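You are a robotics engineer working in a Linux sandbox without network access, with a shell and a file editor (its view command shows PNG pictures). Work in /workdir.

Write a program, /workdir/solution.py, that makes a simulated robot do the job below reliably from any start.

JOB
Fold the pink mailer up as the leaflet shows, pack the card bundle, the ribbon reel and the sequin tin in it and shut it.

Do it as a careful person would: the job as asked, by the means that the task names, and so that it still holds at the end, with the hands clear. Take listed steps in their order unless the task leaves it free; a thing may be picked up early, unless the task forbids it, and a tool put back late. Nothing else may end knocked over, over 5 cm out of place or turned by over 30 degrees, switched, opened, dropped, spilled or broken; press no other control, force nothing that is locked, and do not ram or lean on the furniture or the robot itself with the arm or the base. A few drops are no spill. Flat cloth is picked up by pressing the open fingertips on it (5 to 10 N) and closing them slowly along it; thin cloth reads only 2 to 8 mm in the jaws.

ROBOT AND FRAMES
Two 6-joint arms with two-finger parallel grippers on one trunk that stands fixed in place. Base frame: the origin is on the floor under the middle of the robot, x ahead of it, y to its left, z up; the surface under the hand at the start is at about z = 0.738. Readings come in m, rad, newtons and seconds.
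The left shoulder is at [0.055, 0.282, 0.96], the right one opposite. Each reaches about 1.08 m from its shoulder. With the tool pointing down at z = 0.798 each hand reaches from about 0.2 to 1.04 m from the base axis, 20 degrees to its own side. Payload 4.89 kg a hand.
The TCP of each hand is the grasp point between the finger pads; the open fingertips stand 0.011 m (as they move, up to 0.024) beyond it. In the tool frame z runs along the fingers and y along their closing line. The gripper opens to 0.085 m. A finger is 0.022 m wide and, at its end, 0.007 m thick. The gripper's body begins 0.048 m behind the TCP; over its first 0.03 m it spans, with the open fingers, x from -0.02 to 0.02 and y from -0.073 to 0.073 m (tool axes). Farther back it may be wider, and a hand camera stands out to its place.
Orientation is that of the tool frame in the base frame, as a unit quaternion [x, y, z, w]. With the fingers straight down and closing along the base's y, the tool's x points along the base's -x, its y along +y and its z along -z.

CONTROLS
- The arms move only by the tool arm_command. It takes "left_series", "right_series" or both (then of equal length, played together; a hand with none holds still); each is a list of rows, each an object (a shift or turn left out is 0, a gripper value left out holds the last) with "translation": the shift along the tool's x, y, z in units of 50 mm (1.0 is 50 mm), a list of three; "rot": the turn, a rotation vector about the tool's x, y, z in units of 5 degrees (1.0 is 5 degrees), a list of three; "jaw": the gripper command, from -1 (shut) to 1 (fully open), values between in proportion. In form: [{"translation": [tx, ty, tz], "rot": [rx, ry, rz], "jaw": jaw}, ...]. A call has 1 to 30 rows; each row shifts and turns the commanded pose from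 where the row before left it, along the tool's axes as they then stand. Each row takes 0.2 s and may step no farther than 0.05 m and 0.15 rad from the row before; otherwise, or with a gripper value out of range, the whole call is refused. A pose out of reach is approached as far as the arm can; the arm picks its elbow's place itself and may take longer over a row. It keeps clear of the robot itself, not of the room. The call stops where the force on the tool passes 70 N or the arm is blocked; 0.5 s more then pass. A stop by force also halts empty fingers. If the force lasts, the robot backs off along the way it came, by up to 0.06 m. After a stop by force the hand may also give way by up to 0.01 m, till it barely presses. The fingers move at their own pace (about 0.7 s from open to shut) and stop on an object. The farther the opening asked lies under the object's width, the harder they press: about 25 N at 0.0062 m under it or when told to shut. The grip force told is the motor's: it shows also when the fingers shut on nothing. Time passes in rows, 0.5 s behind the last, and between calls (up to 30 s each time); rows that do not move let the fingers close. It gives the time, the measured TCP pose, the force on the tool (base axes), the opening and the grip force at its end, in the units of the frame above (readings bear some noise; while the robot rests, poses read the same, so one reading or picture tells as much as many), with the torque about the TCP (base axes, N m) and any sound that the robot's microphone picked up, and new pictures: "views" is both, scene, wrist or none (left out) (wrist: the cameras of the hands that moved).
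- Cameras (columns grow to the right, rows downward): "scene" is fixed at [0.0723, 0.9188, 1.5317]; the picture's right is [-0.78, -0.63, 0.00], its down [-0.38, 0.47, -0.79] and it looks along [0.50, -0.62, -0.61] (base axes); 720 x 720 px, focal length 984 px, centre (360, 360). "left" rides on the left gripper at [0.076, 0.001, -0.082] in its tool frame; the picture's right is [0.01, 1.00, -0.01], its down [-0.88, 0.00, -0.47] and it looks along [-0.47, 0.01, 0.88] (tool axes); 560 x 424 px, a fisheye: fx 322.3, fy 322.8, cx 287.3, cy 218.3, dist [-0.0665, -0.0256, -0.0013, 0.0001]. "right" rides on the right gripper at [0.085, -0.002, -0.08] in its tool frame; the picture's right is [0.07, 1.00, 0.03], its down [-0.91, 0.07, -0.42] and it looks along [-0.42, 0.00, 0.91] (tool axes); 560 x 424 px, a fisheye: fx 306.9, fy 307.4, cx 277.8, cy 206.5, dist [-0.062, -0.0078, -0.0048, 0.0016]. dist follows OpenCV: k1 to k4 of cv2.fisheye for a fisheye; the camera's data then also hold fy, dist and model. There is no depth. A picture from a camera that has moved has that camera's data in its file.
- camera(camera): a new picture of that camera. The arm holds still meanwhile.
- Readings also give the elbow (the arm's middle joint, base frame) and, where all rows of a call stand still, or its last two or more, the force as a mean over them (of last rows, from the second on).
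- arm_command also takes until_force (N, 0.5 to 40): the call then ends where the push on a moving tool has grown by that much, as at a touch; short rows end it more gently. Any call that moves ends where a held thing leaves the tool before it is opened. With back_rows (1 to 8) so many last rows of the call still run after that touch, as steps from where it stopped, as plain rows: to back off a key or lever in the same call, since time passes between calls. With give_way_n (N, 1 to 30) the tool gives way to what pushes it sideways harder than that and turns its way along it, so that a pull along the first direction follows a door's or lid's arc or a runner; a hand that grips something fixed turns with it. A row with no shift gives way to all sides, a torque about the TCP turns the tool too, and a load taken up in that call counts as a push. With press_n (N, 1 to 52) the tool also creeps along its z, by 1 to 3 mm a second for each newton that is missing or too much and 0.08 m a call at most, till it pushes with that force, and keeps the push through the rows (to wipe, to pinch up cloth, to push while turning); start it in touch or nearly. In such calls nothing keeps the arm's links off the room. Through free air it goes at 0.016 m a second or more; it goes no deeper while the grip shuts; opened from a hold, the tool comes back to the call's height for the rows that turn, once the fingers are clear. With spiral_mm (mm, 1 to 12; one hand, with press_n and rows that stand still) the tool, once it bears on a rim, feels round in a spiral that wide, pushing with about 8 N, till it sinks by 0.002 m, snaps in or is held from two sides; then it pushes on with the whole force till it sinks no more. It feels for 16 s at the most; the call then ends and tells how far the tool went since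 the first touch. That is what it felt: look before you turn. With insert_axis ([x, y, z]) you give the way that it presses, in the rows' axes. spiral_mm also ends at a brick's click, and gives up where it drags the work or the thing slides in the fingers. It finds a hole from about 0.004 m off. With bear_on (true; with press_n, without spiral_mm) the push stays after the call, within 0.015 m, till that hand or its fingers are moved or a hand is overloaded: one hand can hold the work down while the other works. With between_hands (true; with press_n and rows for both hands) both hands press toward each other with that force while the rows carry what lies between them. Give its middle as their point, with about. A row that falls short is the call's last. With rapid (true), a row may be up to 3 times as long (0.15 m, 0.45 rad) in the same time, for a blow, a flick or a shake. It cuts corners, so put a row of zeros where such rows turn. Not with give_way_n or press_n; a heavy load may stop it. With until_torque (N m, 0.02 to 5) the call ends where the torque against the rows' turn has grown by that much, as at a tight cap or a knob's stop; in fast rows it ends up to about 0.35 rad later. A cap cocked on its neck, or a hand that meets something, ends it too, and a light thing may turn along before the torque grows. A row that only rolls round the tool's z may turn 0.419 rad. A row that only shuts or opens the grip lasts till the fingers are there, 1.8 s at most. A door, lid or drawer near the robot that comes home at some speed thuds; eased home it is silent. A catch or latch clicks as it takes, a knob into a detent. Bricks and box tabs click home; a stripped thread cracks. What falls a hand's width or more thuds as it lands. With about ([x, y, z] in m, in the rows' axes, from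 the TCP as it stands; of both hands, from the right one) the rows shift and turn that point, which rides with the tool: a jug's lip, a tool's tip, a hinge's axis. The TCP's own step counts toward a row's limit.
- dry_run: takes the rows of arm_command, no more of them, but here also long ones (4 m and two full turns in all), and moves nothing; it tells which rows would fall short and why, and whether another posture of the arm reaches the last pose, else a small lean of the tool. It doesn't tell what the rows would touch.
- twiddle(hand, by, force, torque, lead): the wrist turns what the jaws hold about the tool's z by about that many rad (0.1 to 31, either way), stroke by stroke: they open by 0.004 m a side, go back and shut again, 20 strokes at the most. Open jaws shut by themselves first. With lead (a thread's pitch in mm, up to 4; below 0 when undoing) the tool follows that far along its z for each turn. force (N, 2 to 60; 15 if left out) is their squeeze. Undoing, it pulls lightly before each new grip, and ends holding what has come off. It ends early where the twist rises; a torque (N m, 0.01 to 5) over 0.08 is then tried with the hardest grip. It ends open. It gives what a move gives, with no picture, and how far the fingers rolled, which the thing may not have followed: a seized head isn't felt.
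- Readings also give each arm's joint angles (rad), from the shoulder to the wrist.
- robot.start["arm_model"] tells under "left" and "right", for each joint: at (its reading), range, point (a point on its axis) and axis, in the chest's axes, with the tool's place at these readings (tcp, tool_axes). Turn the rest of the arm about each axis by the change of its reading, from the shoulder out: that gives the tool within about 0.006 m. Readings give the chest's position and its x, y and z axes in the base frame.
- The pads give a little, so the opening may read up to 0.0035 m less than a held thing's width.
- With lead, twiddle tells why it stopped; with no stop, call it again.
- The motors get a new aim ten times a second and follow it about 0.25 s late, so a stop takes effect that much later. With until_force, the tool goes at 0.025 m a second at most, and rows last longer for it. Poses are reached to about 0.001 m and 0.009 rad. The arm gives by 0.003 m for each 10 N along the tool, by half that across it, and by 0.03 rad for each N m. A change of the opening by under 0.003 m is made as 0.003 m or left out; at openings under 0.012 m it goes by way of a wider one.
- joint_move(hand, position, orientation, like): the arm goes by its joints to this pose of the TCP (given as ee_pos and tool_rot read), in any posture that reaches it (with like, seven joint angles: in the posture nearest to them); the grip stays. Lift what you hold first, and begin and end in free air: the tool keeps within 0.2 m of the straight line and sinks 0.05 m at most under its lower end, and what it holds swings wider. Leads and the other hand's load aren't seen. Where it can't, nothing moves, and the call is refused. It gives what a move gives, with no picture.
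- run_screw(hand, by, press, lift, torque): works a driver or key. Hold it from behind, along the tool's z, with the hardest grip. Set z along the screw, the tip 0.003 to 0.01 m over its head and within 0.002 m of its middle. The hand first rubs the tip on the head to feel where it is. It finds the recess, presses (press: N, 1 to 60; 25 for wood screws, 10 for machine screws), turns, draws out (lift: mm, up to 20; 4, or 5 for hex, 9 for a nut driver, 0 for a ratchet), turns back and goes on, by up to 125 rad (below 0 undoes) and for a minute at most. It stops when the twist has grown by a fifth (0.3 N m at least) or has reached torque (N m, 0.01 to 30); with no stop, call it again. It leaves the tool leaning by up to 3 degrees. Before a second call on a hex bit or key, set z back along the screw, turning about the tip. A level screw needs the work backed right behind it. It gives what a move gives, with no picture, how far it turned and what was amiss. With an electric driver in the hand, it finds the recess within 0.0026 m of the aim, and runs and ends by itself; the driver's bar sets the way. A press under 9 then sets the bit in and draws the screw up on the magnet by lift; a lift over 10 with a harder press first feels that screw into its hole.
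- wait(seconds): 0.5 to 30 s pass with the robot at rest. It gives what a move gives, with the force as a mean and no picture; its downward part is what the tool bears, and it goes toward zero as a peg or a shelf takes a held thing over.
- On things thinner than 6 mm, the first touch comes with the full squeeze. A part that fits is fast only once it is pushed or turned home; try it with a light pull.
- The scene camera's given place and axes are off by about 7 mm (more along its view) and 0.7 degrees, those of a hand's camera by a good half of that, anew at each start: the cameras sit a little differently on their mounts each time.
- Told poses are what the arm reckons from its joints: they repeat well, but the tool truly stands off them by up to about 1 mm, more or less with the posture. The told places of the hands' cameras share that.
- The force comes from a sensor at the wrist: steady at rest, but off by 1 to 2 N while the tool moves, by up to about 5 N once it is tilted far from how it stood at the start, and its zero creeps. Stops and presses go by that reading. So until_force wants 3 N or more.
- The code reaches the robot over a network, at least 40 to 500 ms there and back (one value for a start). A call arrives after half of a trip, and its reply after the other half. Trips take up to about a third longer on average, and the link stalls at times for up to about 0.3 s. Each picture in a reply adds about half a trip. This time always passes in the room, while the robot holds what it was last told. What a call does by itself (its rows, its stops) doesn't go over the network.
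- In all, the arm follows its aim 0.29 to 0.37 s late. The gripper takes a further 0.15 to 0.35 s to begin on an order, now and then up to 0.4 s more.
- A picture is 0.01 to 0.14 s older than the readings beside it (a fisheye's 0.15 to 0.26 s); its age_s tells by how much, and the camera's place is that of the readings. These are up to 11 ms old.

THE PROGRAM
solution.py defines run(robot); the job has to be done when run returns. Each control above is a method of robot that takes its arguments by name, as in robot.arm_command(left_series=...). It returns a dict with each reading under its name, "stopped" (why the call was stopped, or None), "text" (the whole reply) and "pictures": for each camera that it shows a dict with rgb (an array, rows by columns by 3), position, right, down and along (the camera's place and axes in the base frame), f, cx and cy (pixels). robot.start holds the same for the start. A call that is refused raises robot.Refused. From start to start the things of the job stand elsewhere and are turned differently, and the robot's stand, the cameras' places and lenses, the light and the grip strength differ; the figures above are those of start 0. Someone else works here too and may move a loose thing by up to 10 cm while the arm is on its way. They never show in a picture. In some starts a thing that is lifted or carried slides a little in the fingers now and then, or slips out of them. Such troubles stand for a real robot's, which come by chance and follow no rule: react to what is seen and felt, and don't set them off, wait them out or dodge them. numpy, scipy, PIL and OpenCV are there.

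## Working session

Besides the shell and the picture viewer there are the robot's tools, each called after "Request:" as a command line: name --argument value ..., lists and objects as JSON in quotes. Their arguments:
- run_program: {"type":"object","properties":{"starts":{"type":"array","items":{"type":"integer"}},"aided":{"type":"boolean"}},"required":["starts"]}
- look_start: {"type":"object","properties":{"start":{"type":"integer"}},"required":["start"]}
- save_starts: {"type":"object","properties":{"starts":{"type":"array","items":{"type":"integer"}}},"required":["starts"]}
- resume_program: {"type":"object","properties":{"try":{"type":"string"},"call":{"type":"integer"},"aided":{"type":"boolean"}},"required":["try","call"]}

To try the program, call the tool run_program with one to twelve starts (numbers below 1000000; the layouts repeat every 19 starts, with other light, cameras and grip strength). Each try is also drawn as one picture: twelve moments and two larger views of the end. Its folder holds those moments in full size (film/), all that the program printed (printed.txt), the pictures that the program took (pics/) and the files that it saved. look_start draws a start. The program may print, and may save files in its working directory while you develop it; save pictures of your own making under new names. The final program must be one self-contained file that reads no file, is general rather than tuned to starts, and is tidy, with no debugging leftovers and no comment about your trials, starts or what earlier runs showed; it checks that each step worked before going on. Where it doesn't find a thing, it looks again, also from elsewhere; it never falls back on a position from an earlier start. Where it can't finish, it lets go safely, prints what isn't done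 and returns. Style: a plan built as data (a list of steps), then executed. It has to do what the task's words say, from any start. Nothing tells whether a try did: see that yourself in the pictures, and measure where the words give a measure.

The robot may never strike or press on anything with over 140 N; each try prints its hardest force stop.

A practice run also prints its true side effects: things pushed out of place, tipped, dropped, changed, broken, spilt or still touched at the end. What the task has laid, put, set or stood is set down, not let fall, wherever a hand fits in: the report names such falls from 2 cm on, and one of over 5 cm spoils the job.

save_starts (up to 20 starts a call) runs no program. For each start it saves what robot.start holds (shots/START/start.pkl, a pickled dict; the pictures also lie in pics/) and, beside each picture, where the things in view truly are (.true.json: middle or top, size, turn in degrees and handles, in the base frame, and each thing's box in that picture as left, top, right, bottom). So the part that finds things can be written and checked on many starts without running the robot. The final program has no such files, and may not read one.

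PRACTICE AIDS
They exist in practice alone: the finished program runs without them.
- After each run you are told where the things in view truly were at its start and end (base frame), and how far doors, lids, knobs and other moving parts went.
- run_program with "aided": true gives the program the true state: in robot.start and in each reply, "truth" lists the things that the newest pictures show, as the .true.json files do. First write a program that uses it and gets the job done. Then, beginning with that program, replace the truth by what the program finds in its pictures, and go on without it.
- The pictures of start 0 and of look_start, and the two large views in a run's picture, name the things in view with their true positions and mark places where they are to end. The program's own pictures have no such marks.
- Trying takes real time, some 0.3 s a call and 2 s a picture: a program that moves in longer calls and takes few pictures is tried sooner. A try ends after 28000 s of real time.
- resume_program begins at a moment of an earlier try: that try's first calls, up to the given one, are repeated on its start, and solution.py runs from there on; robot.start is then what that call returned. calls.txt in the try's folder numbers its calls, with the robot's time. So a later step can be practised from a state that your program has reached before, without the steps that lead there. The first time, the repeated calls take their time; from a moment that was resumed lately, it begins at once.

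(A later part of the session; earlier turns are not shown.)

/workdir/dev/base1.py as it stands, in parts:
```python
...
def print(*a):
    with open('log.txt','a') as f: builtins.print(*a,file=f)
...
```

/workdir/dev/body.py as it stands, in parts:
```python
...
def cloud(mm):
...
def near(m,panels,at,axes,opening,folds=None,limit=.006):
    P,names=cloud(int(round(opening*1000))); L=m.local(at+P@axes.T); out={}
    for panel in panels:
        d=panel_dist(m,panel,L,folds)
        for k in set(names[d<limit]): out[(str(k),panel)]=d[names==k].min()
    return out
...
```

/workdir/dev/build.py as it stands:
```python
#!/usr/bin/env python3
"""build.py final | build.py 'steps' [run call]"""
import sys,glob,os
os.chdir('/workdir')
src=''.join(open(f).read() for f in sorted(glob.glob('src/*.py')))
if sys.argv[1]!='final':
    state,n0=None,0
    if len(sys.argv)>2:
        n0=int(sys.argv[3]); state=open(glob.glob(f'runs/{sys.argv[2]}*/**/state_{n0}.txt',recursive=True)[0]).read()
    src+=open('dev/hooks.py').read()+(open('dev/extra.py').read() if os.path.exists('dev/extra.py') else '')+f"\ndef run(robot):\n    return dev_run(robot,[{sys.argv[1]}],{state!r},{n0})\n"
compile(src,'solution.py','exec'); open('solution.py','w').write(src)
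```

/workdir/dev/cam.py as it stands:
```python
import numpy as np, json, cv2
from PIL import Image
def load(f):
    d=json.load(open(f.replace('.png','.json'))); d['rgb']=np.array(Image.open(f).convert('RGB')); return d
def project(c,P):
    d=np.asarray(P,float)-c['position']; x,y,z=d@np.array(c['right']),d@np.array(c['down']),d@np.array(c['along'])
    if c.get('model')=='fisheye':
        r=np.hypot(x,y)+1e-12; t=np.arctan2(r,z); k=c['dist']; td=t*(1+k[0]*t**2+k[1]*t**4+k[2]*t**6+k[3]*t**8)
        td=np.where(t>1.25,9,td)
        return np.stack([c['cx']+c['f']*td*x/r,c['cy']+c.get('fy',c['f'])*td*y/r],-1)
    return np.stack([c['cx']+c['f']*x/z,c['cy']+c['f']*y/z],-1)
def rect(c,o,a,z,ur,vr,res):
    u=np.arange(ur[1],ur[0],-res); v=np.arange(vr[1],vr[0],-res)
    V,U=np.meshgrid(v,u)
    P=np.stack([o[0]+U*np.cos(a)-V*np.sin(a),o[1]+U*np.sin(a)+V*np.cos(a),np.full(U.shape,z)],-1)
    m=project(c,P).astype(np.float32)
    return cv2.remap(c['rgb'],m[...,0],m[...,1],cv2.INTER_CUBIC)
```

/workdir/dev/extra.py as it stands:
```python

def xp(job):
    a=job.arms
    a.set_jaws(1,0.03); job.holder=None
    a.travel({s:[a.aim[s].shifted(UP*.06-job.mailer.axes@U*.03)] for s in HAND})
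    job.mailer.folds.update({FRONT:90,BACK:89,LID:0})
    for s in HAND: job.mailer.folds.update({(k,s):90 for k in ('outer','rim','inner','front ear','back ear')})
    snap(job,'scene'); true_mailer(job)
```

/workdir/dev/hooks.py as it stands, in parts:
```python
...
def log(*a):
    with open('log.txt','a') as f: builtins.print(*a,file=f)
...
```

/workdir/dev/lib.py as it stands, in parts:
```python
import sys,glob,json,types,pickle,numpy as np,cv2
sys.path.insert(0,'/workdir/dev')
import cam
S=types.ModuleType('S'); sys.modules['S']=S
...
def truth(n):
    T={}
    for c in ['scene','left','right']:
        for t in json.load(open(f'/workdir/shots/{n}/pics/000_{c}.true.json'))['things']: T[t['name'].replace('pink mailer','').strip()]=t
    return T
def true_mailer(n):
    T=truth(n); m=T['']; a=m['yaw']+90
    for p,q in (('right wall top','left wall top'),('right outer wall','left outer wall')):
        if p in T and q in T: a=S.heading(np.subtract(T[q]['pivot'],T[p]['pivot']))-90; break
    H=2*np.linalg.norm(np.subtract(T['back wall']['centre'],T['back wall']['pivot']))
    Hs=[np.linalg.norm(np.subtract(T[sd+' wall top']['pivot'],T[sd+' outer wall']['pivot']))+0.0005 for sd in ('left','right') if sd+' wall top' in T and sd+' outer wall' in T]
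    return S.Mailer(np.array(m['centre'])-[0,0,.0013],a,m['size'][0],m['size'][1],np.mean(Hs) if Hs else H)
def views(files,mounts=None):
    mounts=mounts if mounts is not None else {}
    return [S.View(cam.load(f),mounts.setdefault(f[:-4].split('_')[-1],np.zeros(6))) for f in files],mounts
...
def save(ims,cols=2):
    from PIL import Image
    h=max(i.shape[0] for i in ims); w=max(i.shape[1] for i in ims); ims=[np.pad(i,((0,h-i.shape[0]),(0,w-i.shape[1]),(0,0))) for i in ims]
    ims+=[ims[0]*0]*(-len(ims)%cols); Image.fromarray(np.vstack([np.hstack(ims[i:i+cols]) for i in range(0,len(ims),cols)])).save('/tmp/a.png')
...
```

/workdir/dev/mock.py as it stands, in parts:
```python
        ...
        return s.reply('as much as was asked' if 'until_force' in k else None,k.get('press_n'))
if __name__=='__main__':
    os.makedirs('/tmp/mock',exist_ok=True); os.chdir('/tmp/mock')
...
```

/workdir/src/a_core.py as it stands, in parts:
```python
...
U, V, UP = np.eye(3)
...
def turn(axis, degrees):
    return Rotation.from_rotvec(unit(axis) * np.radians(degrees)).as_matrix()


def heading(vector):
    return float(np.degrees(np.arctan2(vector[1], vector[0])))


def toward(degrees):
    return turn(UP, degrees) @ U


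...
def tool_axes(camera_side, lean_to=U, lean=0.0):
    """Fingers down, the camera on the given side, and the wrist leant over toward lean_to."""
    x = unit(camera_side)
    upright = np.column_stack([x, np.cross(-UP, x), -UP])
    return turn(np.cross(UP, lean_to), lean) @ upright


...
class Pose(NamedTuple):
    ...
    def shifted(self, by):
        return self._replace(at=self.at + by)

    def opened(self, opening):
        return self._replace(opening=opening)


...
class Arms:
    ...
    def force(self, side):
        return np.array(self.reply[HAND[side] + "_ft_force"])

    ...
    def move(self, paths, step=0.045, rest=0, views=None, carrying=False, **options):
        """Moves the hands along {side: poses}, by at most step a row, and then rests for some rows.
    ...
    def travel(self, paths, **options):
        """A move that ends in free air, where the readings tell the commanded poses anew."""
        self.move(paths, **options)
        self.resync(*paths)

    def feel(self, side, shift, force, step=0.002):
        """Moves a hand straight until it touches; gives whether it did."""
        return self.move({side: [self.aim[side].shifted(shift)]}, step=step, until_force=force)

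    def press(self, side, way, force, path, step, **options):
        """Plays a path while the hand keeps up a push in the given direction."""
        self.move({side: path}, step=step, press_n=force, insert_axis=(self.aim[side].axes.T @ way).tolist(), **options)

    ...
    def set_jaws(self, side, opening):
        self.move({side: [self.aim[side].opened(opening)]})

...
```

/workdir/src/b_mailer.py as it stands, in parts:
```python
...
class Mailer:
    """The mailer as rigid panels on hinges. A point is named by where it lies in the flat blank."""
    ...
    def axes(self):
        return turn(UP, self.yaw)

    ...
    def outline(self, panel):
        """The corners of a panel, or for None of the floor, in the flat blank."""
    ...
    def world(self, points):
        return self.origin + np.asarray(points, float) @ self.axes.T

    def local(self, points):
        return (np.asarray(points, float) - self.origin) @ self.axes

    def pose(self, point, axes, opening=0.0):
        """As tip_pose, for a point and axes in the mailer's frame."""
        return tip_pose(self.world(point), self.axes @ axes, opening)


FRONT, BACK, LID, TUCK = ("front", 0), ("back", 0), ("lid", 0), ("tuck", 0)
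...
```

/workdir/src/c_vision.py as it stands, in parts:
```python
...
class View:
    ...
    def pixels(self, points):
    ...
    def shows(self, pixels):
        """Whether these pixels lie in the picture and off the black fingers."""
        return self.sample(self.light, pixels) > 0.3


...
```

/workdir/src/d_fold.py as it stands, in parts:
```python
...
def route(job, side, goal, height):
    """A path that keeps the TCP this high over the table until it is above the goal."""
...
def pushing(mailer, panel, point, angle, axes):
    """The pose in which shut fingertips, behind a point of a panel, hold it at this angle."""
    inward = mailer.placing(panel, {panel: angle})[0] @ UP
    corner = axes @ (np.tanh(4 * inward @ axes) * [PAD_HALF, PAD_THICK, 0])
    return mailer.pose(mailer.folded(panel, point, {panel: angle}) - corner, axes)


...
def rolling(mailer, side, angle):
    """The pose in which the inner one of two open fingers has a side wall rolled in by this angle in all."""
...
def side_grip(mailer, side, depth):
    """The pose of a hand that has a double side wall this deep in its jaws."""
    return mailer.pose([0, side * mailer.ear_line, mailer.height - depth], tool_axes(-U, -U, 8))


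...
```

Request:
resume_program --try "038_start0" --call 157 --aided true

```text
start 0: the program ran to its end; ended at 454 s after 24 calls; force stops 0; side effects: none; picture: runs/041_start0/film.png
truly, at the start (base frame, m): pink mailer middle [0.604, 0.19, 0.739], turned -88.0 degrees; card bundle middle [0.778, -0.031, 0.751], turned 53.0 degrees; pink mailer inside top [0.609, 0.19, 0.741], turned -88.0 degrees; ribbon reel middle [0.815, -0.127, 0.751], turned 34.0 degrees; sequin tin middle [0.805, -0.198, 0.752], turned -122.0 degrees; pink mailer left front ear middle [0.506, 0.313, 0.739], turned to -0.0 degrees (shut 90.0, open 0.0); pink mailer left outer wall middle [0.599, 0.323, 0.739], turned to 0.0 degrees (shut 90.0, open 0.0); pink mailer front wall middle [0.509, 0.186, 0.739], turned to 0.0 degrees (shut 90.0, open 0.0); pink mailer left wall top middle [0.598, 0.358, 0.739], turned to 0.0 degrees (shut 90.0, open 0.0); pink mailer left inner wall middle [0.597, 0.392, 0.739], turned to 0.0 degrees (shut 90.0, open 0.0); pink mailer left back ear middle [0.694, 0.32, 0.739], turned to 0.0 degrees (shut 90.0, open 0.0); pink mailer back wall middle [0.7, 0.193, 0.739], turned to -0.0 degrees (shut 90.0, open 0.0); pink mailer right front ear middle [0.514, 0.06, 0.739], turned to -0.0 degrees (shut 90.0, open 0.0); pink mailer right outer wall middle [0.609, 0.056, 0.739], turned to 0.0 degrees (shut 90.0, open 0.0); mug middle [0.685, -0.416, 0.789], turned -142.0 degrees; pink mailer left lid wing middle [0.789, 0.31, 0.739], turned to 0.0 degrees (shut 90.0, open 0.0)
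truly, at the end (base frame, m): card bundle middle [0.778, -0.031, 0.751], turned 53.0 degrees; pink mailer left wall top middle [0.602, 0.28, 0.802], turned to 91.6 degrees (shut 90.0, open 0.0); pink mailer left lid wing middle [0.605, 0.27, 0.776], turned to 95.2 degrees (shut 90.0, open 0.0); pink mailer left outer wall middle [0.602, 0.284, 0.771], turned to 89.6 degrees (shut 90.0, open 0.0); pink mailer left inner wall middle [0.603, 0.277, 0.771], turned to 87.7 degrees (shut 90.0, open 0.0); pink mailer lid middle [0.614, 0.182, 0.799], turned to 91.0 degrees (shut 90.0, open 0.0); pink mailer front wall middle [0.55, 0.175, 0.77], turned to 89.3 degrees (shut 90.0, open 0.0); pink mailer tuck flap middle [0.553, 0.175, 0.769], turned to 88.6 degrees (shut 90.0, open 0.0); pink mailer right wall top middle [0.625, 0.084, 0.802], turned to 79.5 degrees (shut 90.0, open 0.0); pink mailer right lid wing middle [0.625, 0.095, 0.776], turned to 95.8 degrees (shut 90.0, open 0.0); pink mailer back wall middle [0.677, 0.19, 0.771], turned to 91.1 degrees (shut 90.0, open 0.0); pink mailer right inner wall middle [0.625, 0.088, 0.772], turned to 99.7 degrees (shut 90.0, open 0.0); pink mailer right outer wall middle [0.625, 0.081, 0.771], turned to 89.7 degrees (shut 90.0, open 0.0); gift board middle [0.798, -0.107, 0.74], turned 12.0 degrees; leaflet middle [1.034, 0.312, 0.87], turned -68.0 degrees
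truly, parts that move: pink mailer left front ear turns from 90 (shut) to 0 (open) degrees: -0 at the start, -0 to -0 on the way, -0 at the end; pink mailer left outer wall turns from 90 (shut) to 0 (open) degrees: 0 at the start, 0 to 89.8 on the way, 89.6 at the end; pink mailer front wall turns from 90 (shut) to 0 (open) degrees: 0 at the start, 0 to 89.8 on the way, 89.3 at the end; pink mailer left wall top turns from 90 (shut) to 0 (open) degrees: 0 at the start, 0 to 91.7 on the way, 91.6 at the end; pink mailer left inner wall turns from 90 (shut) to 0 (open) degrees: 0 at the start, 0 to 87.7 on the way, 87.7 at the end; pink mailer left back ear turns from 90 (shut) to 0 (open) degrees: 0 at the start, 0 to 0 on the way, 0 at the end; pink mailer back wall turns from 90 (shut) to 0 (open) degrees: -0 at the start, -0 to 91.1 on the way, 91.1 at the end; pink mailer right front ear turns from 90 (shut) to 0 (open) degrees: -0 at the start, -0 to 89.6 on the way, 89.6 at the end
```

```bash
cd /workdir && dev/l; dev/p
```

```text
/workdir/runs/041_start0
== fold_tuck (-1,) t=395 real=0 call=157 F=90 B=90 Lfe=90 Lbe=90 Lo=90 Lt=92 Li=88 Lw=95 Rfe=90 Rbe=90 Ro=90 Rt=80 Ri=100 Rw=96 |box(4,-0,1) y1 t0
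158 fold_tuck:4 l o49.6; 
159 hold_down:5 l o49.6; 
160 hold_down:6 l F(-0,-2,24) e(1,0,-10) o51.7; 
161 fold_tuck:6 [l F(-1,-2,28)] r F(-2,-0,2) e(-2,0,1) o2.7; lid=2 tuck=86
162 fold_tuck:7 l F(-1,-1,28) o52.4; r o2.7; 
163 fold_tuck:8 [l F(-1,1,31)] r o3.1; tuck=50
164 fold_tuck:9 r o44.9; 
165 fold_tuck:10 r o44.9; 
== true_mailer () t=417 real=33 call=165 F=90 B=90 lid=1 tuck=50 Lfe=90 Lbe=90 Lo=90 Lt=92 Li=88 Lw=95 Rfe=90 Rbe=90 Ro=90 Rt=80 Ri=100 Rw=96 |box(4,1,1) y1 t0
== shut_lid (-1,) t=417 real=33 call=165 F=90 B=90 lid=1 tuck=50 Lfe=90 Lbe=90 Lo=90 Lt=92 Li=88 Lw=95 Rfe=90 Rbe=90 Ro=90 Rt=80 Ri=100 Rw=96 |box(0,0,1) y0 t0
114.33975962328768 63.139463230166555 0.04641658591899317 18.69408563087124
166 shut_lid:21 r o44.9; 
167 shut_lid:22 r F(-2,0,5) e(-1,-1,2) o45.6; lid=12 tuck=95
168 shut_lid:23 r F(-4,1,3) o45.6; lid=56 tuck=96
169 shut_lid:24 r F(-7,0,3) e(-2,-0,1) o46.2; lid=62 tuck=110
170 shut_lid:25 r F(-6,0,2) e(-2,-1,1) o45.9; lid=74
171 shut_lid:26 r F(-3,1,2) o46.9; lid=71 tuck=100
172 shut_lid:27 r o61.2; 
173 shut_lid:28 r F(-2,1,2) e(0,-2,1) o61.5; lid=84 tuck=95
174 shut_lid:29 r F(2,-1,14) e(2,-1,8) o64.3; lid=91 tuck=89
175 shut_lid:30 l F(0,1,29) o52.4; r F(2,-1,14) e(2,-1,8) o64.3; 
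176 shut_lid:31 r o61.5; 
== let_go () t=450 real=82 call=176 F=89 B=91 lid=91 tuck=89 Lfe=90 Lbe=90 Lo=90 Lt=92 Li=88 Lw=95 Rfe=90 Rbe=90 Ro=90 Rt=80 Ri=100 Rw=96 |box(1,-0,1) y0 t0
177 let_go:6 l e(-2,-0,-18) o49.3;  LEFT-TOOL
178 let_go:6 l o49.3; 
== snap ('scene', 'left', 'right') t=453 real=84 call=178 F=89 B=91 lid=91 tuck=89 Lfe=90 Lbe=90 Lo=90 Lt=92 Li=88 Lw=95 Rfe=90 Rbe=90 Ro=90 Rt=80 Ri=100 Rw=96 |box(1,-1,1) y0 t0
179 snap:1  taken
180 snap:1  taken
181 snap:1  taken
== end t=453 real=86 call=181 F=89 B=91 lid=91 tuck=89 Lfe=90 Lbe=90 Lo=90 Lt=92 Li=88 Lw=95 Rfe=90 Rbe=90 Ro=90 Rt=80 Ri=100 Rw=96 |box(1,-1,1) y0 t0
```

View /tmp/a.png

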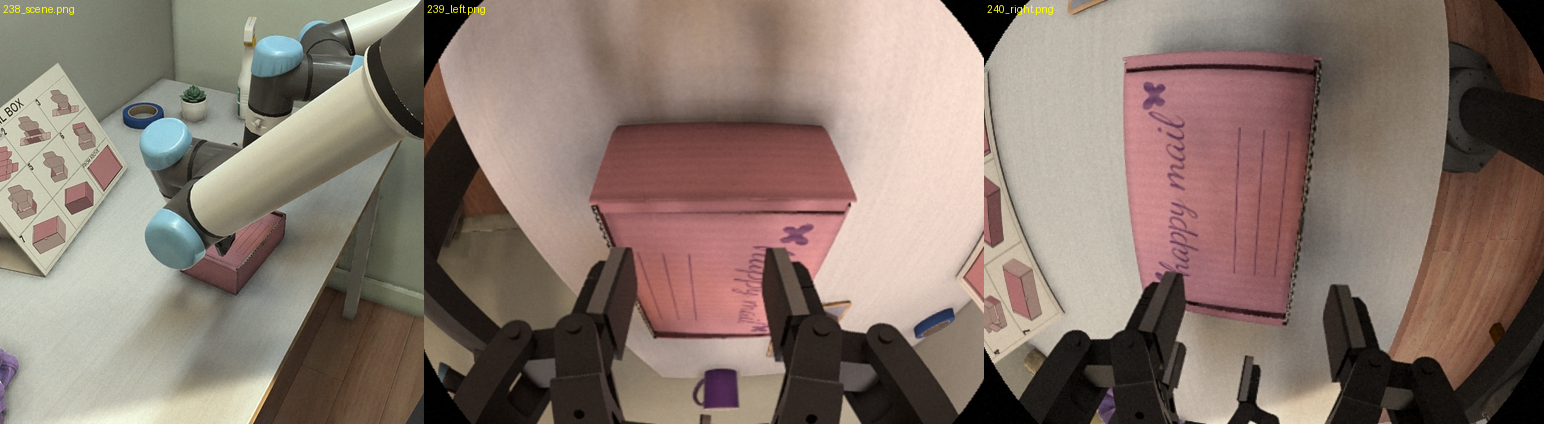

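```bash
cd /workdir && rm dev/extra.py && cat > dev/plot.py <<'E'
import sys; sys.path.insert(0,'/workdir/dev')
from lib import *
def mosaic(n,res=.004,xr=(0,1.3),yr=(-.8,.9)):
    m=true_mailer(n); vs,_=views([f'/workdir/shots/{k}/pics/000_{c}.png' for k in (n,n+19) for c in ('scene','left','right')])
    Y,X=np.meshgrid(np.arange(yr[1],yr[0],-res),np.arange(xr[1],xr[0],-res)); P=np.stack([X,Y,X*0+m.origin[2]],-1); im=np.zeros((*X.shape,3),np.uint8)
    for i in (3,0,4,5,1,2):
        v=vs[i]; p=v.pixels(P).astype(np.float32); ok=v.shows(p); im[ok]=cv2.remap(v.picture['rgb'],p[...,0],p[...,1],cv2.INTER_LINEAR)[ok]
    px=lambda q:np.int32(np.stack([(yr[1]-np.asarray(q)[...,1])/res,(xr[1]-np.asarray(q)[...,0])/res],-1))
    for p in S.PANELS: cv2.polylines(im,[px(m.world(m.outline(p)))],True,(255,0,0),1)
    for k,t in {**truth(n+19),**truth(n)}.items():
        if 'pivot' in t or k in('','inside'): continue
        c=np.array(t.get('centre',t.get('top'))); s=np.array(t['size'])/2; R=S.turn(S.UP,t['yaw'])
        cv2.polylines(im,[px(c+np.array([[1,1,0],[1,-1,0],[-1,-1,0],[-1,1,0]])*s@R.T)],True,(0,255,0),1)
    for y in (.42,-.42): cv2.circle(im,tuple(int(x) for x in px([.06,y])),8,(0,128,255),-1)
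    cv2.putText(im,f'{n} a={m.yaw:.0f}',(3,14),0,.5,(255,255,0),1)
    return im
if __name__=='__main__': save([mosaic(n) for n in range(19)],4)
E
python3 dev/plot.py; python3 - <<'E'
import sys; sys.path.insert(0,'/workdir/dev')
from lib import *
for n in range(19):
    m=true_mailer(n); T={**truth(n+19),**truth(n)}
    print(n,np.round(m.origin[:2],2),round(m.yaw),'brg',round(S.heading(m.origin)),np.round(1000*np.array([m.length,m.width,m.height])),*[(k[:2],np.round(T[k]['centre'][:2],2).tolist(),np.round(1000*np.array(T[k]['size'][:2 if k[0]=='c' else 1])).astype(int).tolist()) for k in ('card bundle','ribbon reel','sequin tin') if k in T])
print(sorted({k for n in range(38) for k,t in truth(n).items() if 'pivot' not in t}))
E
```

```text
0 [0.6  0.19] 2 brg 17 [203. 128.  63.] ('ca', [0.78, -0.03], [81, 52]) ('ri', [0.82, -0.13], [46]) ('se', [0.8, -0.2], [44])
1 [0.64 0.17] 2 brg 15 [187. 126.  63.] ('ca', [0.94, -0.1], [79, 51]) ('ri', [0.85, -0.16], [47]) ('se', [0.77, -0.2], [46])
2 [0.71 0.21] 0 brg 17 [193. 123.  75.] ('ca', [0.89, -0.16], [82, 53]) ('ri', [0.81, -0.2], [53]) ('se', [0.71, -0.23], [47])
3 [0.54 0.06] 29 brg 7 [184. 125.  66.] ('ca', [0.65, -0.23], [87, 56]) ('ri', [0.54, -0.23], [47]) ('se', [0.48, -0.18], [49])
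4 [0.43 0.22] -1 brg 27 [182. 120.  64.] ('ca', [0.55, -0.02], [88, 57]) ('ri', [0.46, -0.15], [47]) ('se', [0.48, -0.08], [47])
5 [0.68 0.25] 28 brg 20 [200. 120.  74.] ('ca', [0.69, -0.07], [85, 55]) ('ri', [0.71, -0.17], [53]) ('se', [0.75, -0.25], [45])
6 [0.76 0.2 ] 41 brg 15 [198. 124.  76.] ('ca', [0.81, -0.26], [91, 59]) ('ri', [0.8, -0.16], [49]) ('se', [0.79, -0.07], [46])
7 [0.57 0.38] 11 brg 33 [210. 123.  69.] ('ca', [0.8, 0.03], [86, 56]) ('ri', [0.88, 0.08], [48]) ('se', [0.94, 0.1], [43])
8 [0.47 0.07] 11 brg 8 [194. 116.  73.] ('ca', [0.52, -0.32], [81, 53]) ('ri', [0.42, -0.33], [53]) ('se', [0.34, -0.3], [44])
9 [0.52 0.18] -33 brg 20 [206. 116.  71.] ('ca', [0.72, -0.13], [78, 51]) ('ri', [0.63, -0.16], [53]) ('se', [0.55, -0.2], [48])
10 [0.44 0.12] -49 brg 16 [202. 113.  64.] ('ca', [0.56, -0.27], [80, 52]) ('ri', [0.47, -0.28], [52]) ('se', [0.42, -0.24], [48])
11 [0.53 0.1 ] -67 brg 11 [209. 129.  72.] ('ca', [0.62, -0.3], [88, 57]) ('ri', [0.52, -0.31], [47]) ('se', [0.46, -0.29], [46])
12 [0.57 0.2 ] 13 brg 20 [210. 119.  68.] ('ca', [0.73, -0.0], [88, 57]) ('ri', [0.77, -0.11], [52]) ('se', [0.8, -0.17], [49])
13 [0.54 0.12] 27 brg 13 [197. 118.  73.] ('ca', [0.43, -0.09], [91, 59]) ('ri', [0.46, -0.18], [50]) ('se', [0.48, -0.24], [45])
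14 [0.4  0.27] 21 brg 34 [188. 125.  69.] ('ca', [0.56, -0.06], [85, 55]) ('ri', [0.66, -0.07], [52]) ('se', [0.73, -0.04], [44])
15 [0.5  0.09] 0 brg 11 [202. 124.  71.] ('ca', [0.71, -0.16], [83, 53]) ('ri', [0.59, -0.27], [52]) ('se', [0.61, -0.2], [48])
16 [0.51 0.2 ] 19 brg 22 [190. 117.  69.] ('ca', [0.66, -0.06], [82, 53]) ('ri', [0.72, -0.13], [48]) ('se', [0.78, -0.16], [45])
17 [0.65 0.26] -15 brg 21 [211. 128.  71.] ('ca', [0.63, -0.11], [84, 54]) ('ri', [0.7, -0.18], [51]) ('se', [0.73, -0.24], [45])
18 [0.51 0.07] 31 brg 8 [185. 120.  72.] ('ca', [0.38, -0.34], [88, 57]) ('ri', [0.48, -0.28], [53]) ('se', [0.55, -0.32], [43])
['', 'card bundle', 'gift board', 'inside', 'leaflet', 'masking tape', 'mug', 'ribbon reel', 'sequin tin', 'spray bottle', 'succulent']
```

View /tmp/a.png

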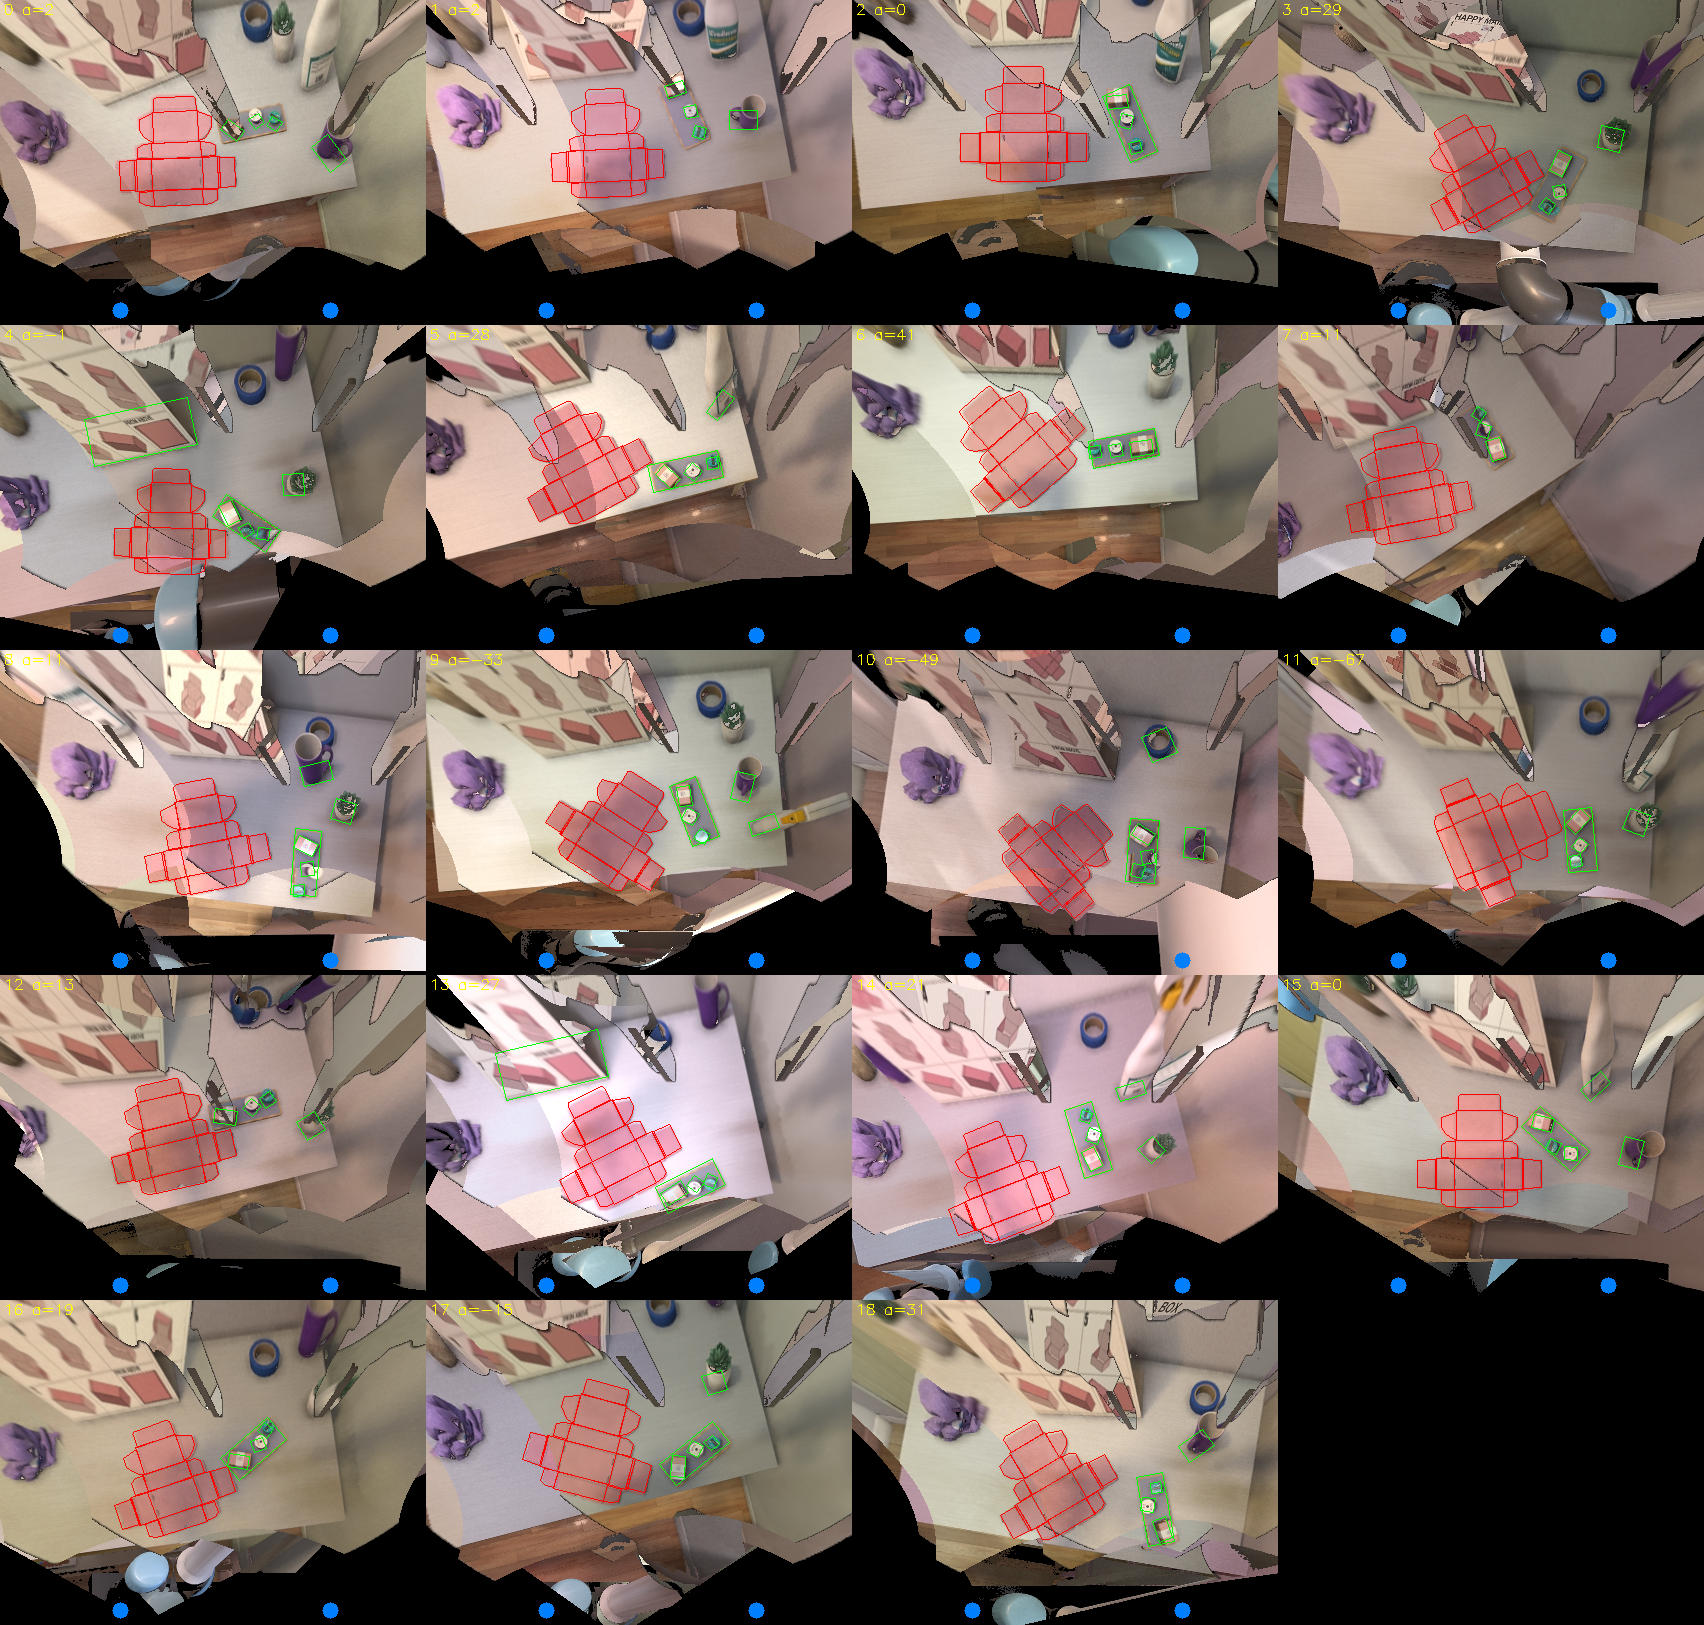

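```bash
cd /workdir && cat > /tmp/ear.py <<'E'
import sys,itertools; sys.path.insert(0,'/workdir/dev')
from lib import *; import body
from S import *
Ms=[Mailer(np.zeros(3),0,.2,w,h) for w,h in ((.128,.0625),(.113,.077),(.113,.063),(.128,.077))]
def worst(kind,angle,axes,drop=.033):
    end=1 if kind=='back ear' else -1; w=(9,None)
    for m in Ms:
        for wall in ((70,86) if angle<=25 else (86,) if angle<80 else (86,68) if angle<125 else (70,60)):
            f={FRONT:72,BACK:68,(BACK if end>0 else FRONT):wall,(kind,1):max(angle,0)}
            if end<0: f['back ear',1]=92
            m.folds={FRONT:72,BACK:69}
            p=pushing(m,(kind,1),np.array([end*(m.width/2+m.height-drop),m.ear_line+m.ear_length-.014,0]),angle,axes)
            for k,d in body.near(m,[BACK,FRONT,LID,TUCK,('wing',1),('back ear',1),('front ear',1),('outer',1),('inner',1)],p.at,p.axes,0,f,.03).items():
                if k[1]==(kind,1): 
                    if k[0]=='pad': continue
                    d+=.008
                if k[0]=='pad' and k[1] in (BACK,FRONT): continue
                if d<w[0]: w=(d,k)
    return w
for kind in ('back ear','front ear'):
  for roll in (0,30,60,90):
    for out in (20,32,45):
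        o=''
        for angle in (-35,0,50,75,100,130,160):
            r=[(round(1000*min(worst(kind,angle,turn(-V,d)@tool_axes(toward(90+roll),V,out))[0],.03)),d) for d in (-15,0,15,30)]
            o+=' | '+' '.join(f'{x[0]:3d}' for x in r)
        print(kind[0],roll,out,o)
E
time python3 /tmp/ear.py
```

```text
b 0 20  | -27 -31 -32 -26 | -19 -10  -5   3 | -21 -19  -9   0 | -28 -16 -24   6 | -33 -32 -31  12 | -31 -28  23  20 | -26 -25   9  26
b 0 32  |  -7 -13 -13 -11 |   1   7   8  12 |   0   3   4   0 | -12  -1 -10   4 | -32 -24 -26   5 | -30 -24  16  20 | -27 -25   4  23
b 0 45  |   8   8  12   8 |  19  17  19  20 |  17  16  15  11 |   2   5   5   3 | -12  -6  -8   2 | -11 -18   8  18 | -24 -27 -20  19
b 30 20  | -29 -33 -30 -28 | -31 -27 -17  -2 | -21 -13   6  11 | -28 -20   1  10 | -29 -30 -12  10 | -26   3  25  22 | -33 -28  13  26
b 30 32  | -18 -20 -15   0 | -21  -6   1  16 |  -5   1  13  19 | -17  -8  11  12 | -33 -20  -1   4 |  -8  -7  19  21 | -23 -22   5  24
b 30 45  |  -4   0   8   9 |   0   9  18  16 |  12  19  20  20 |   4  10  16  19 |  -6   0  12  10 |   3   9  13   8 | -29  -3  -6   8
b 60 20  | -27 -32 -27 -27 | -30 -29 -16  -4 | -30 -22   4  17 | -33 -15  14  24 | -27 -14  14  21 |  -8  16  27   8 | -32   5  21  -3
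b 60 32  | -30 -21 -26  -7 | -16 -25  -5   5 | -30 -11   9  21 | -18   1  17  24 | -22  -5  15  20 |  -8  22  25   5 | -26   7  16   0
b 60 45  | -12  -8 -11   6 |  -3  -6   4  16 | -21   5  13  19 |   0   9  21  13 |  -4   2  17  10 |  -6  20  18   9 | -31   9  12   5
b 90 20  | -22 -33 -29 -27 | -21 -28 -27 -13 | -30 -33  -7   8 | -28 -27   5  16 | -31  -7  17  17 |   3  23  28   7 | -26  11  23  -2
b 90 32  | -10 -31 -32 -29 |  -1 -17 -13  -4 | -34 -33   1   9 | -33 -22   5  16 | -31 -20  17  16 |   3  19  28   1 | -27   4  20  -6
b 90 45  |   9 -20 -15 -15 |   2  -3   1   5 | -17 -13   5  13 | -28  -2   7  16 | -30  -2  17  13 |   7  20  20   0 | -30   2  15 -19
f 0 20  |  11  14  19  23 |  19  21  22  22 |  25  26  25  22 |  25  18  16  15 |  19  19  11   6 |  15  23  12   3 |  17   9   2  -5
f 0 32  |  14  19  25  30 |  21  20  22  25 |  24  24  21  19 |  26  26  24  22 |  24  17  14   8 |  14  21  12   2 |  14   4   1  -7
f 0 45  |  14  19  23  29 |  19  17  20  24 |  21  20  17  16 |  23  23  20  19 |  21  23  19  17 |  17  20  12   6 |  11   3  -3  -5
f 30 20  |   9  15  19  27 |  19  21  22  23 |  25  24  24  21 |  27  22  16  14 |  23  17  11   8 |  20  20   8   0 |  15  17   7  -3
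f 30 32  |  13  18  22  28 |  22  24  23  19 |  26  25  23  19 |  25  23  22  23 |  24  17  14   9 |  23  16   7   2 |  13  15   5  -8
f 30 45  |  14  18  23  29 |  22  24  20  16 |  23  21  20  17 |  21  21  21  21 |  21  20  17  16 |  21  17  11   4 |  18  11   3  -5
f 60 20  |  12  16  22  30 |  18  20  21  22 |  26  25  20  22 |  25  21  16  13 |  21  13  10   6 |  23  23  18   8 |  27  18   8  -1
f 60 32  |  13  18  24  30 |  22  24  25  26 |  27  24  21  20 |  29  23  21  17 |  20  16  11   8 |  21  26  19   8 |  24  16   7  -3
f 60 45  |  13  18  23  29 |  22  23  24  24 |  23  20  18  17 |  26  22  20  18 |  23  20  16  13 |  21  28  21   9 |  21  14   5  -7
f 90 20  |  12  15  21  30 |  20  22  23  23 |  26  23  21  20 |  22  17  14  12 |  25  17   9   4 |  25  23  17  11 |  25  16   7  -5
f 90 32  |  13  17  23  30 |  22  23  24  26 |  28  28  23  18 |  27  22  19  17 |  26  18  13   9 |  25  26  20  13 |  22  14   7  -5
f 90 45  |  14  17  23  29 |  21  21  23  24 |  26  26  21  16 |  28  27  24  20 |  25  23  18  13 |  24  29  23  14 |  19  12   6  -7
real	0m11.333s
user	0m11.356s
sys	0m0.064s
```

```bash
cd /workdir && cat > /tmp/rim.py <<'E'
import sys,itertools; sys.path.insert(0,'/workdir/dev')
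from lib import *; import body
from S import *
from scipy.spatial import cKDTree
m=Mailer(np.zeros(3),0,.19,.113,.064,{FRONT:90,BACK:90})
g=m.pose([-m.width/2+.035,m.ear_line,m.height-.032],tool_axes(-U,-U,28),.009); T=cKDTree(g.at+body.cloud(9)[0]@g.axes.T)
print({k:round(v*1000) for k,v in body.near(m,[FRONT],g.at,g.axes,.009).items()})
R=[]
for u,roll,lean,fw in itertools.product((.005,.012,.02,.028),(20,30,40,50,60),(15,22,30,38),(0,5,10)):
    p=m.pose([u,m.ear_line,m.height+.002],turn(-V,fw)@tool_axes(toward(180+roll),-V,lean))
    d=T.query(p.at+body.cloud(0)[0]@p.axes.T)[0].min(); n=body.near(m,[FRONT,BACK,LID,TUCK,('wing',1)],p.at,p.axes,0,None,.05)
    R.append((round(1000*min(d-.003,min(n.values()))),u,roll,lean,fw,round(d*1000),round(1000*min(n.values()))))
for lean in (15,22,30,38): print(sorted([r for r in R if r[3]==lean])[-4:])
E
python3 /tmp/rim.py
```

```text
{('heel', ('front', 0)): 1, ('link', ('front', 0)): -9}
[(2, 0.005, 20, 15, 0, 5, 4), (2, 0.005, 30, 15, 0, 5, 4), (2, 0.02, 20, 15, 5, 6, 2), (2, 0.02, 30, 15, 10, 5, 3)]
[(0, 0.012, 20, 22, 10, 3, 7), (1, 0.005, 20, 22, 5, 4, 2), (1, 0.02, 20, 22, 5, 8, 1), (3, 0.02, 30, 22, 10, 6, 3)]
[(1, 0.012, 30, 30, 10, 4, 10), (2, 0.005, 20, 30, 5, 6, 2), (2, 0.02, 30, 30, 10, 5, 2), (3, 0.012, 20, 30, 10, 6, 6)]
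[(1, 0.005, 20, 38, 5, 7, 1), (1, 0.005, 30, 38, 10, 4, 15), (2, 0.005, 30, 38, 5, 5, 4), (3, 0.012, 20, 38, 10, 6, 5)]
```

```bash
cd /workdir && cat > dev/extra.py <<'E'

def xp(job):
    a=job.arms; T=a.robot.T; m=job.mailer
    def show(): log('   ',np.round(m.local(a.pose(-1).at)*1000,1),[round(T[k]['now'],1) for k in ('front wall','back wall')],np.round(m.axes.T@a.force(-1),1))
    show(); a.robot.verbose=False
    for i in range(11):
        a.move({-1:[a.aim[-1].shifted(UP*.0012)]},rest=3); show()
E
dev/build.py '(let_go,),(snap,"scene","left"),(true_mailer,),(square_walls,-1),(snap,"left"),(xp,)' 024 80
```

```text
(no output)
```

Request:
resume_program --try "024_start0" --call 80 --aided true

```text
start 0: the program ran to its end; ended at 271 s after 24 calls; force stops 0; side effects: hm mailer right front ear is still touched; hm mailer right back ear is still touched; hm mailer right dust is still touched; picture: runs/042_start0/film.png
truly, at the start (base frame, m): pink mailer middle [0.604, 0.19, 0.739], turned -88.0 degrees; card bundle middle [0.778, -0.031, 0.751], turned 53.0 degrees; pink mailer inside top [0.609, 0.19, 0.741], turned -88.0 degrees; ribbon reel middle [0.815, -0.127, 0.751], turned 34.0 degrees; sequin tin middle [0.805, -0.198, 0.752], turned -122.0 degrees; pink mailer left front ear middle [0.506, 0.313, 0.739], turned to -0.0 degrees (shut 90.0, open 0.0); pink mailer left outer wall middle [0.599, 0.323, 0.739], turned to 0.0 degrees (shut 90.0, open 0.0); pink mailer front wall middle [0.509, 0.186, 0.739], turned to 0.0 degrees (shut 90.0, open 0.0); pink mailer left wall top middle [0.598, 0.358, 0.739], turned to 0.0 degrees (shut 90.0, open 0.0); pink mailer left inner wall middle [0.597, 0.392, 0.739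], turned to 0.0 degrees (shut 90.0, open 0.0); pink mailer left back ear middle [0.694, 0.32, 0.739], turned to 0.0 degrees (shut 90.0, open 0.0); pink mailer back wall middle [0.7, 0.193, 0.739], turned to -0.0 degrees (shut 90.0, open 0.0); pink mailer right front ear middle [0.514, 0.06, 0.739], turned to -0.0 degrees (shut 90.0, open 0.0); pink mailer right outer wall middle [0.609, 0.056, 0.739], turned to 0.0 degrees (shut 90.0, open 0.0); mug middle [0.685, -0.416, 0.789], turned -142.0 degrees; pink mailer left lid wing middle [0.789, 0.31, 0.739], turned to 0.0 degrees (shut 90.0, open 0.0)
truly, at the end (base frame, m): pink mailer middle [0.607, 0.189, 0.739], turned -86.0 degrees; card bundle middle [0.778, -0.031, 0.751], turned 53.0 degrees; pink mailer inside top [0.611, 0.189, 0.741], turned -86.0 degrees; ribbon reel middle [0.815, -0.127, 0.751], turned 34.0 degrees; pink mailer right outer wall middle [0.616, 0.067, 0.763], turned to 49.2 degrees (shut 90.0, open 0.0); pink mailer right wall top middle [0.617, 0.044, 0.789], turned to 1.3 degrees (shut 90.0, open 0.0); pink mailer right front ear middle [0.577, 0.089, 0.77], turned to 92.0 degrees (shut 90.0, open 0.0); pink mailer right back ear middle [0.65, 0.092, 0.77], turned to 87.5 degrees (shut 90.0, open 0.0); pink mailer right inner wall middle [0.619, 0.023, 0.816], turned to 1.4 degrees (shut 90.0, open 0.0); pink mailer left inner wall middle [0.594, 0.353, 0.817], turned to 1.3 degrees (shut 90.0, open 0.0); pink mailer right lid wing middle [0.68, 0.081, 0.865], turned to 16.0 degrees (shut 90.0, open 0.0); pink mailer left wall top middle [0.596, 0.333, 0.79], turned to 1.3 degrees (shut 90.0, open 0.0); pink mailer front wall middle [0.542, 0.184, 0.77], turned to 87.9 degrees (shut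 90.0, open 0.0); pink mailer back wall middle [0.671, 0.194, 0.771], turned to 88.4 degrees (shut 90.0, open 0.0); pink mailer lid middle [0.678, 0.194, 0.864], turned to -3.4 degrees (shut 90.0, open 0.0); pink mailer left lid wing middle [0.669, 0.307, 0.864], turned to 0.9 degrees (shut 90.0, open 0.0)
truly, parts that move: pink mailer left front ear turns from 90 (shut) to 0 (open) degrees: -0 at the start, -0 to 153.7 on the way, 87.8 at the end; pink mailer left outer wall turns from 90 (shut) to 0 (open) degrees: 0 at the start, 0 to 94.7 on the way, 50.6 at the end; pink mailer front wall turns from 90 (shut) to 0 (open) degrees: 0 at the start, 0 to 132.2 on the way, 87.9 at the end; pink mailer left wall top turns from 90 (shut) to 0 (open) degrees: 0 at the start, 0 to 9.9 on the way, 1.3 at the end; pink mailer left inner wall turns from 90 (shut) to 0 (open) degrees: 0 at the start, 0 to 8.5 on the way, 1.3 at the end; pink mailer left back ear turns from 90 (shut) to 0 (open) degrees: 0 at the start, -0.2 to 151.9 on the way, 87.9 at the end; pink mailer back wall turns from 90 (shut) to 0 (open) degrees: -0 at the start, -0 to 134.2 on the way, 88.4 at the end; pink mailer right front ear turns from 90 (shut) to 0 (open) degrees: -0 at the start, -0 to 162.5 on the way, 92 at the end
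```

```bash
cd /workdir && dev/l; dev/p 2
```

```text
/workdir/runs/042_start0
== let_go () t=217 real=0 call=80 F=74 B=64 lid=4 Lfe=88 Lbe=88 Lo=51 Lt=1 Li=1 Rfe=93 Rbe=86 Ro=50 Rt=1 Ri=1 Rw=30 |box(0,0,1) y-0 t0
81 let_go:5 r o40.1; 
82 let_go:6 r o40.1; 
== snap ('scene', 'left') t=220 real=3 call=82 F=74 B=64 lid=4 Lfe=88 Lbe=88 Lo=51 Lt=1 Li=1 Rfe=93 Rbe=86 Ro=50 Rt=1 Ri=1 Rw=30 |box(0,0,0) y-0 t0
83 snap:1  taken
84 snap:1  taken
== true_mailer () t=220 real=5 call=84 F=74 B=64 lid=4 Lfe=88 Lbe=88 Lo=51 Lt=1 Li=1 Rfe=93 Rbe=86 Ro=50 Rt=1 Ri=1 Rw=30 |box(0,0,0) y-0 t0
== square_walls (-1,) t=220 real=5 call=84 F=74 B=64 lid=4 Lfe=88 Lbe=88 Lo=51 Lt=1 Li=1 Rfe=93 Rbe=86 Ro=50 Rt=1 Ri=1 Rw=30 |box(0,0,1) y-0 t0
85 square_walls:6 r o85.3; 
86 square_walls:7 r F(-1,0,6) e(0,0,-13) o87.0; F=77 B=68
87 square_walls:9 r F(-3,-0,10) e(0,1,-19) o73.4; F=92 B=83 Rw=15
88 square_walls:9 r F(-1,-1,5) e(2,1,-14) o58.5; F=86 B=81 Rw=22 LEFT-TOOL
89 square_walls:9 r F(-1,0,7) e(2,0,-17) o58.1; F=89 B=84 lid=2 Rw=20
90 square_walls:9 r F(-1,0,9) e(1,0,-17) o43.2; F=92 B=88 lid=-2 Rw=13
91 square_walls:9 r F(-1,0,10) e(1,1,-19) o30.9; B=90 lid=-4 Rbe=88 Rw=11
92 square_walls:10 r F(-2,2,14) e(1,1,-23) o32.3; B=92 lid=-8 Rw=10
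== snap ('left',) t=252 real=43 call=92 F=92 B=92 lid=-8 Lfe=88 Lbe=88 Lo=51 Lt=1 Li=1 Rfe=93 Rbe=88 Ro=50 Rt=1 Ri=1 Rw=10 |box(1,-0,1) y-0 t0
93 snap:1  taken
== xp () t=252 real=44 call=93 F=92 B=92 lid=-8 Lfe=88 Lbe=88 Lo=51 Lt=1 Li=1 Rfe=93 Rbe=88 Ro=50 Rt=1 Ri=1 Rw=10 |box(1,-0,1) y-0 t0
    [  0.7 -97.7  63.7] [92.1, 92.1] [-2.5  1.8 13.8]
    [  0.7 -97.9  63.3] [92.1, 92.1] [-1.7  0.3 15.6]
    [  0.6 -97.9  63.4] [92.1, 92.1] [-1.2  0.8 13.6]
    [  0.6 -98.   63.6] [92.1, 92.1] [-0.9  0.7 11.7]
    [  0.6 -97.9  63.7] [92.1, 92.1] [-1.7 -0.2  9.5]
    [  0.3 -98.1  64.5] [91.7, 92.0] [-0.5  1.3  7.9]
    [  0.5 -98.   64.5] [91.6, 91.8] [-0.8  1.6  6.9]
    [  0.3 -97.9  64.7] [91.1, 91.5] [-1.   1.5  6.4]
    [ -0.1 -98.   66. ] [90.1, 90.8] [-1.   0.8  5.5]
    [  0.4 -98.8  66.9] [89.3, 89.9] [-1.1  1.   5.4]
    [ -0.2 -98.5  67.6] [88.5, 89.3] [-0.8  1.3  4.9]
    [  0.3 -98.6  68.7] [87.9, 88.4] [-1.  -0.2  3.8]
== end t=271 real=66 call=104 F=88 B=88 lid=-3 Lfe=88 Lbe=88 Lo=51 Lt=1 Li=1 Rfe=92 Rbe=88 Ro=49 Rt=1 Ri=1 Rw=16 |box(1,-0,1) y-0 t0
```

View /tmp/a.png

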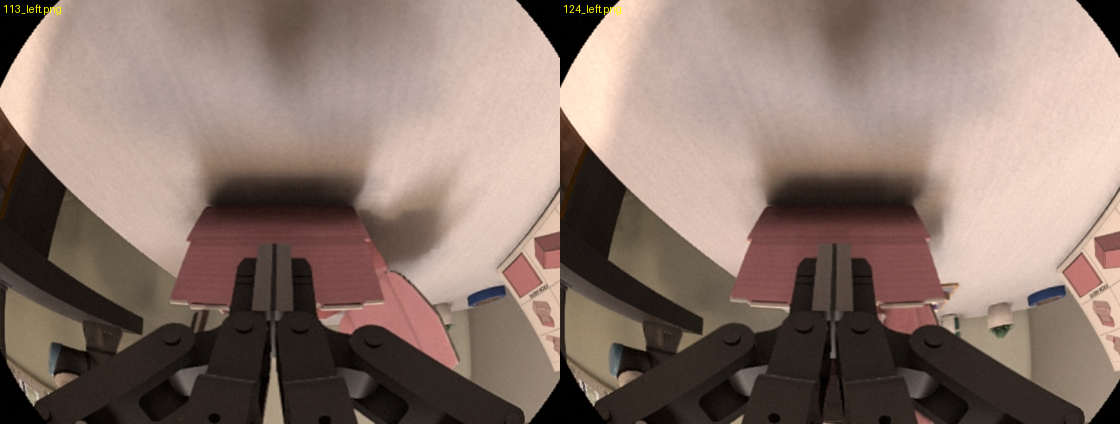

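```bash
cd /workdir && cat > dev/extra.py <<'E'

def xp(job,side=1):
    arms, mailer = job.arms, job.mailer
    arms.travel({side: route(job, side, rolling(mailer, side, 30), mailer.height + 0.1)})
    arms.move({side: [rolling(mailer, side, angle) for angle in range(50, 111, 20)]}, step=0.01)
    arms.move({side: [rolling(mailer, side, angle) for angle in range(130, 171, 20)]}, step=0.01)
    arms.move({side: [rolling(mailer, side, angle) for angle in range(185, 246, 15)]}, step=0.005)
    grip = side_grip(mailer, side, min(mailer.height - 0.012, 0.057))
    arms.move({side: [grip]}, step=0.002, rest=4)
    arms.feel(side, -UP * 0.016, 26)
    arms.set_jaws(side, 0.03)
    arms.travel({side: [side_grip(mailer, side, -0.012).opened(0.03), side_grip(mailer, side, -0.012).shifted(mailer.axes @ V * -side * 0.002)]}, rest=3)
    arms.feel(side, -UP * 0.02, 8)
    arms.press(side, -UP, 47, [], 0.002, rest=8)
    arms.travel({side: [side_grip(mailer, side, -0.06)]})
E
dev/build.py '(xp,),(let_go,),(snap,)' 042 104
```

```text
(no output)
```

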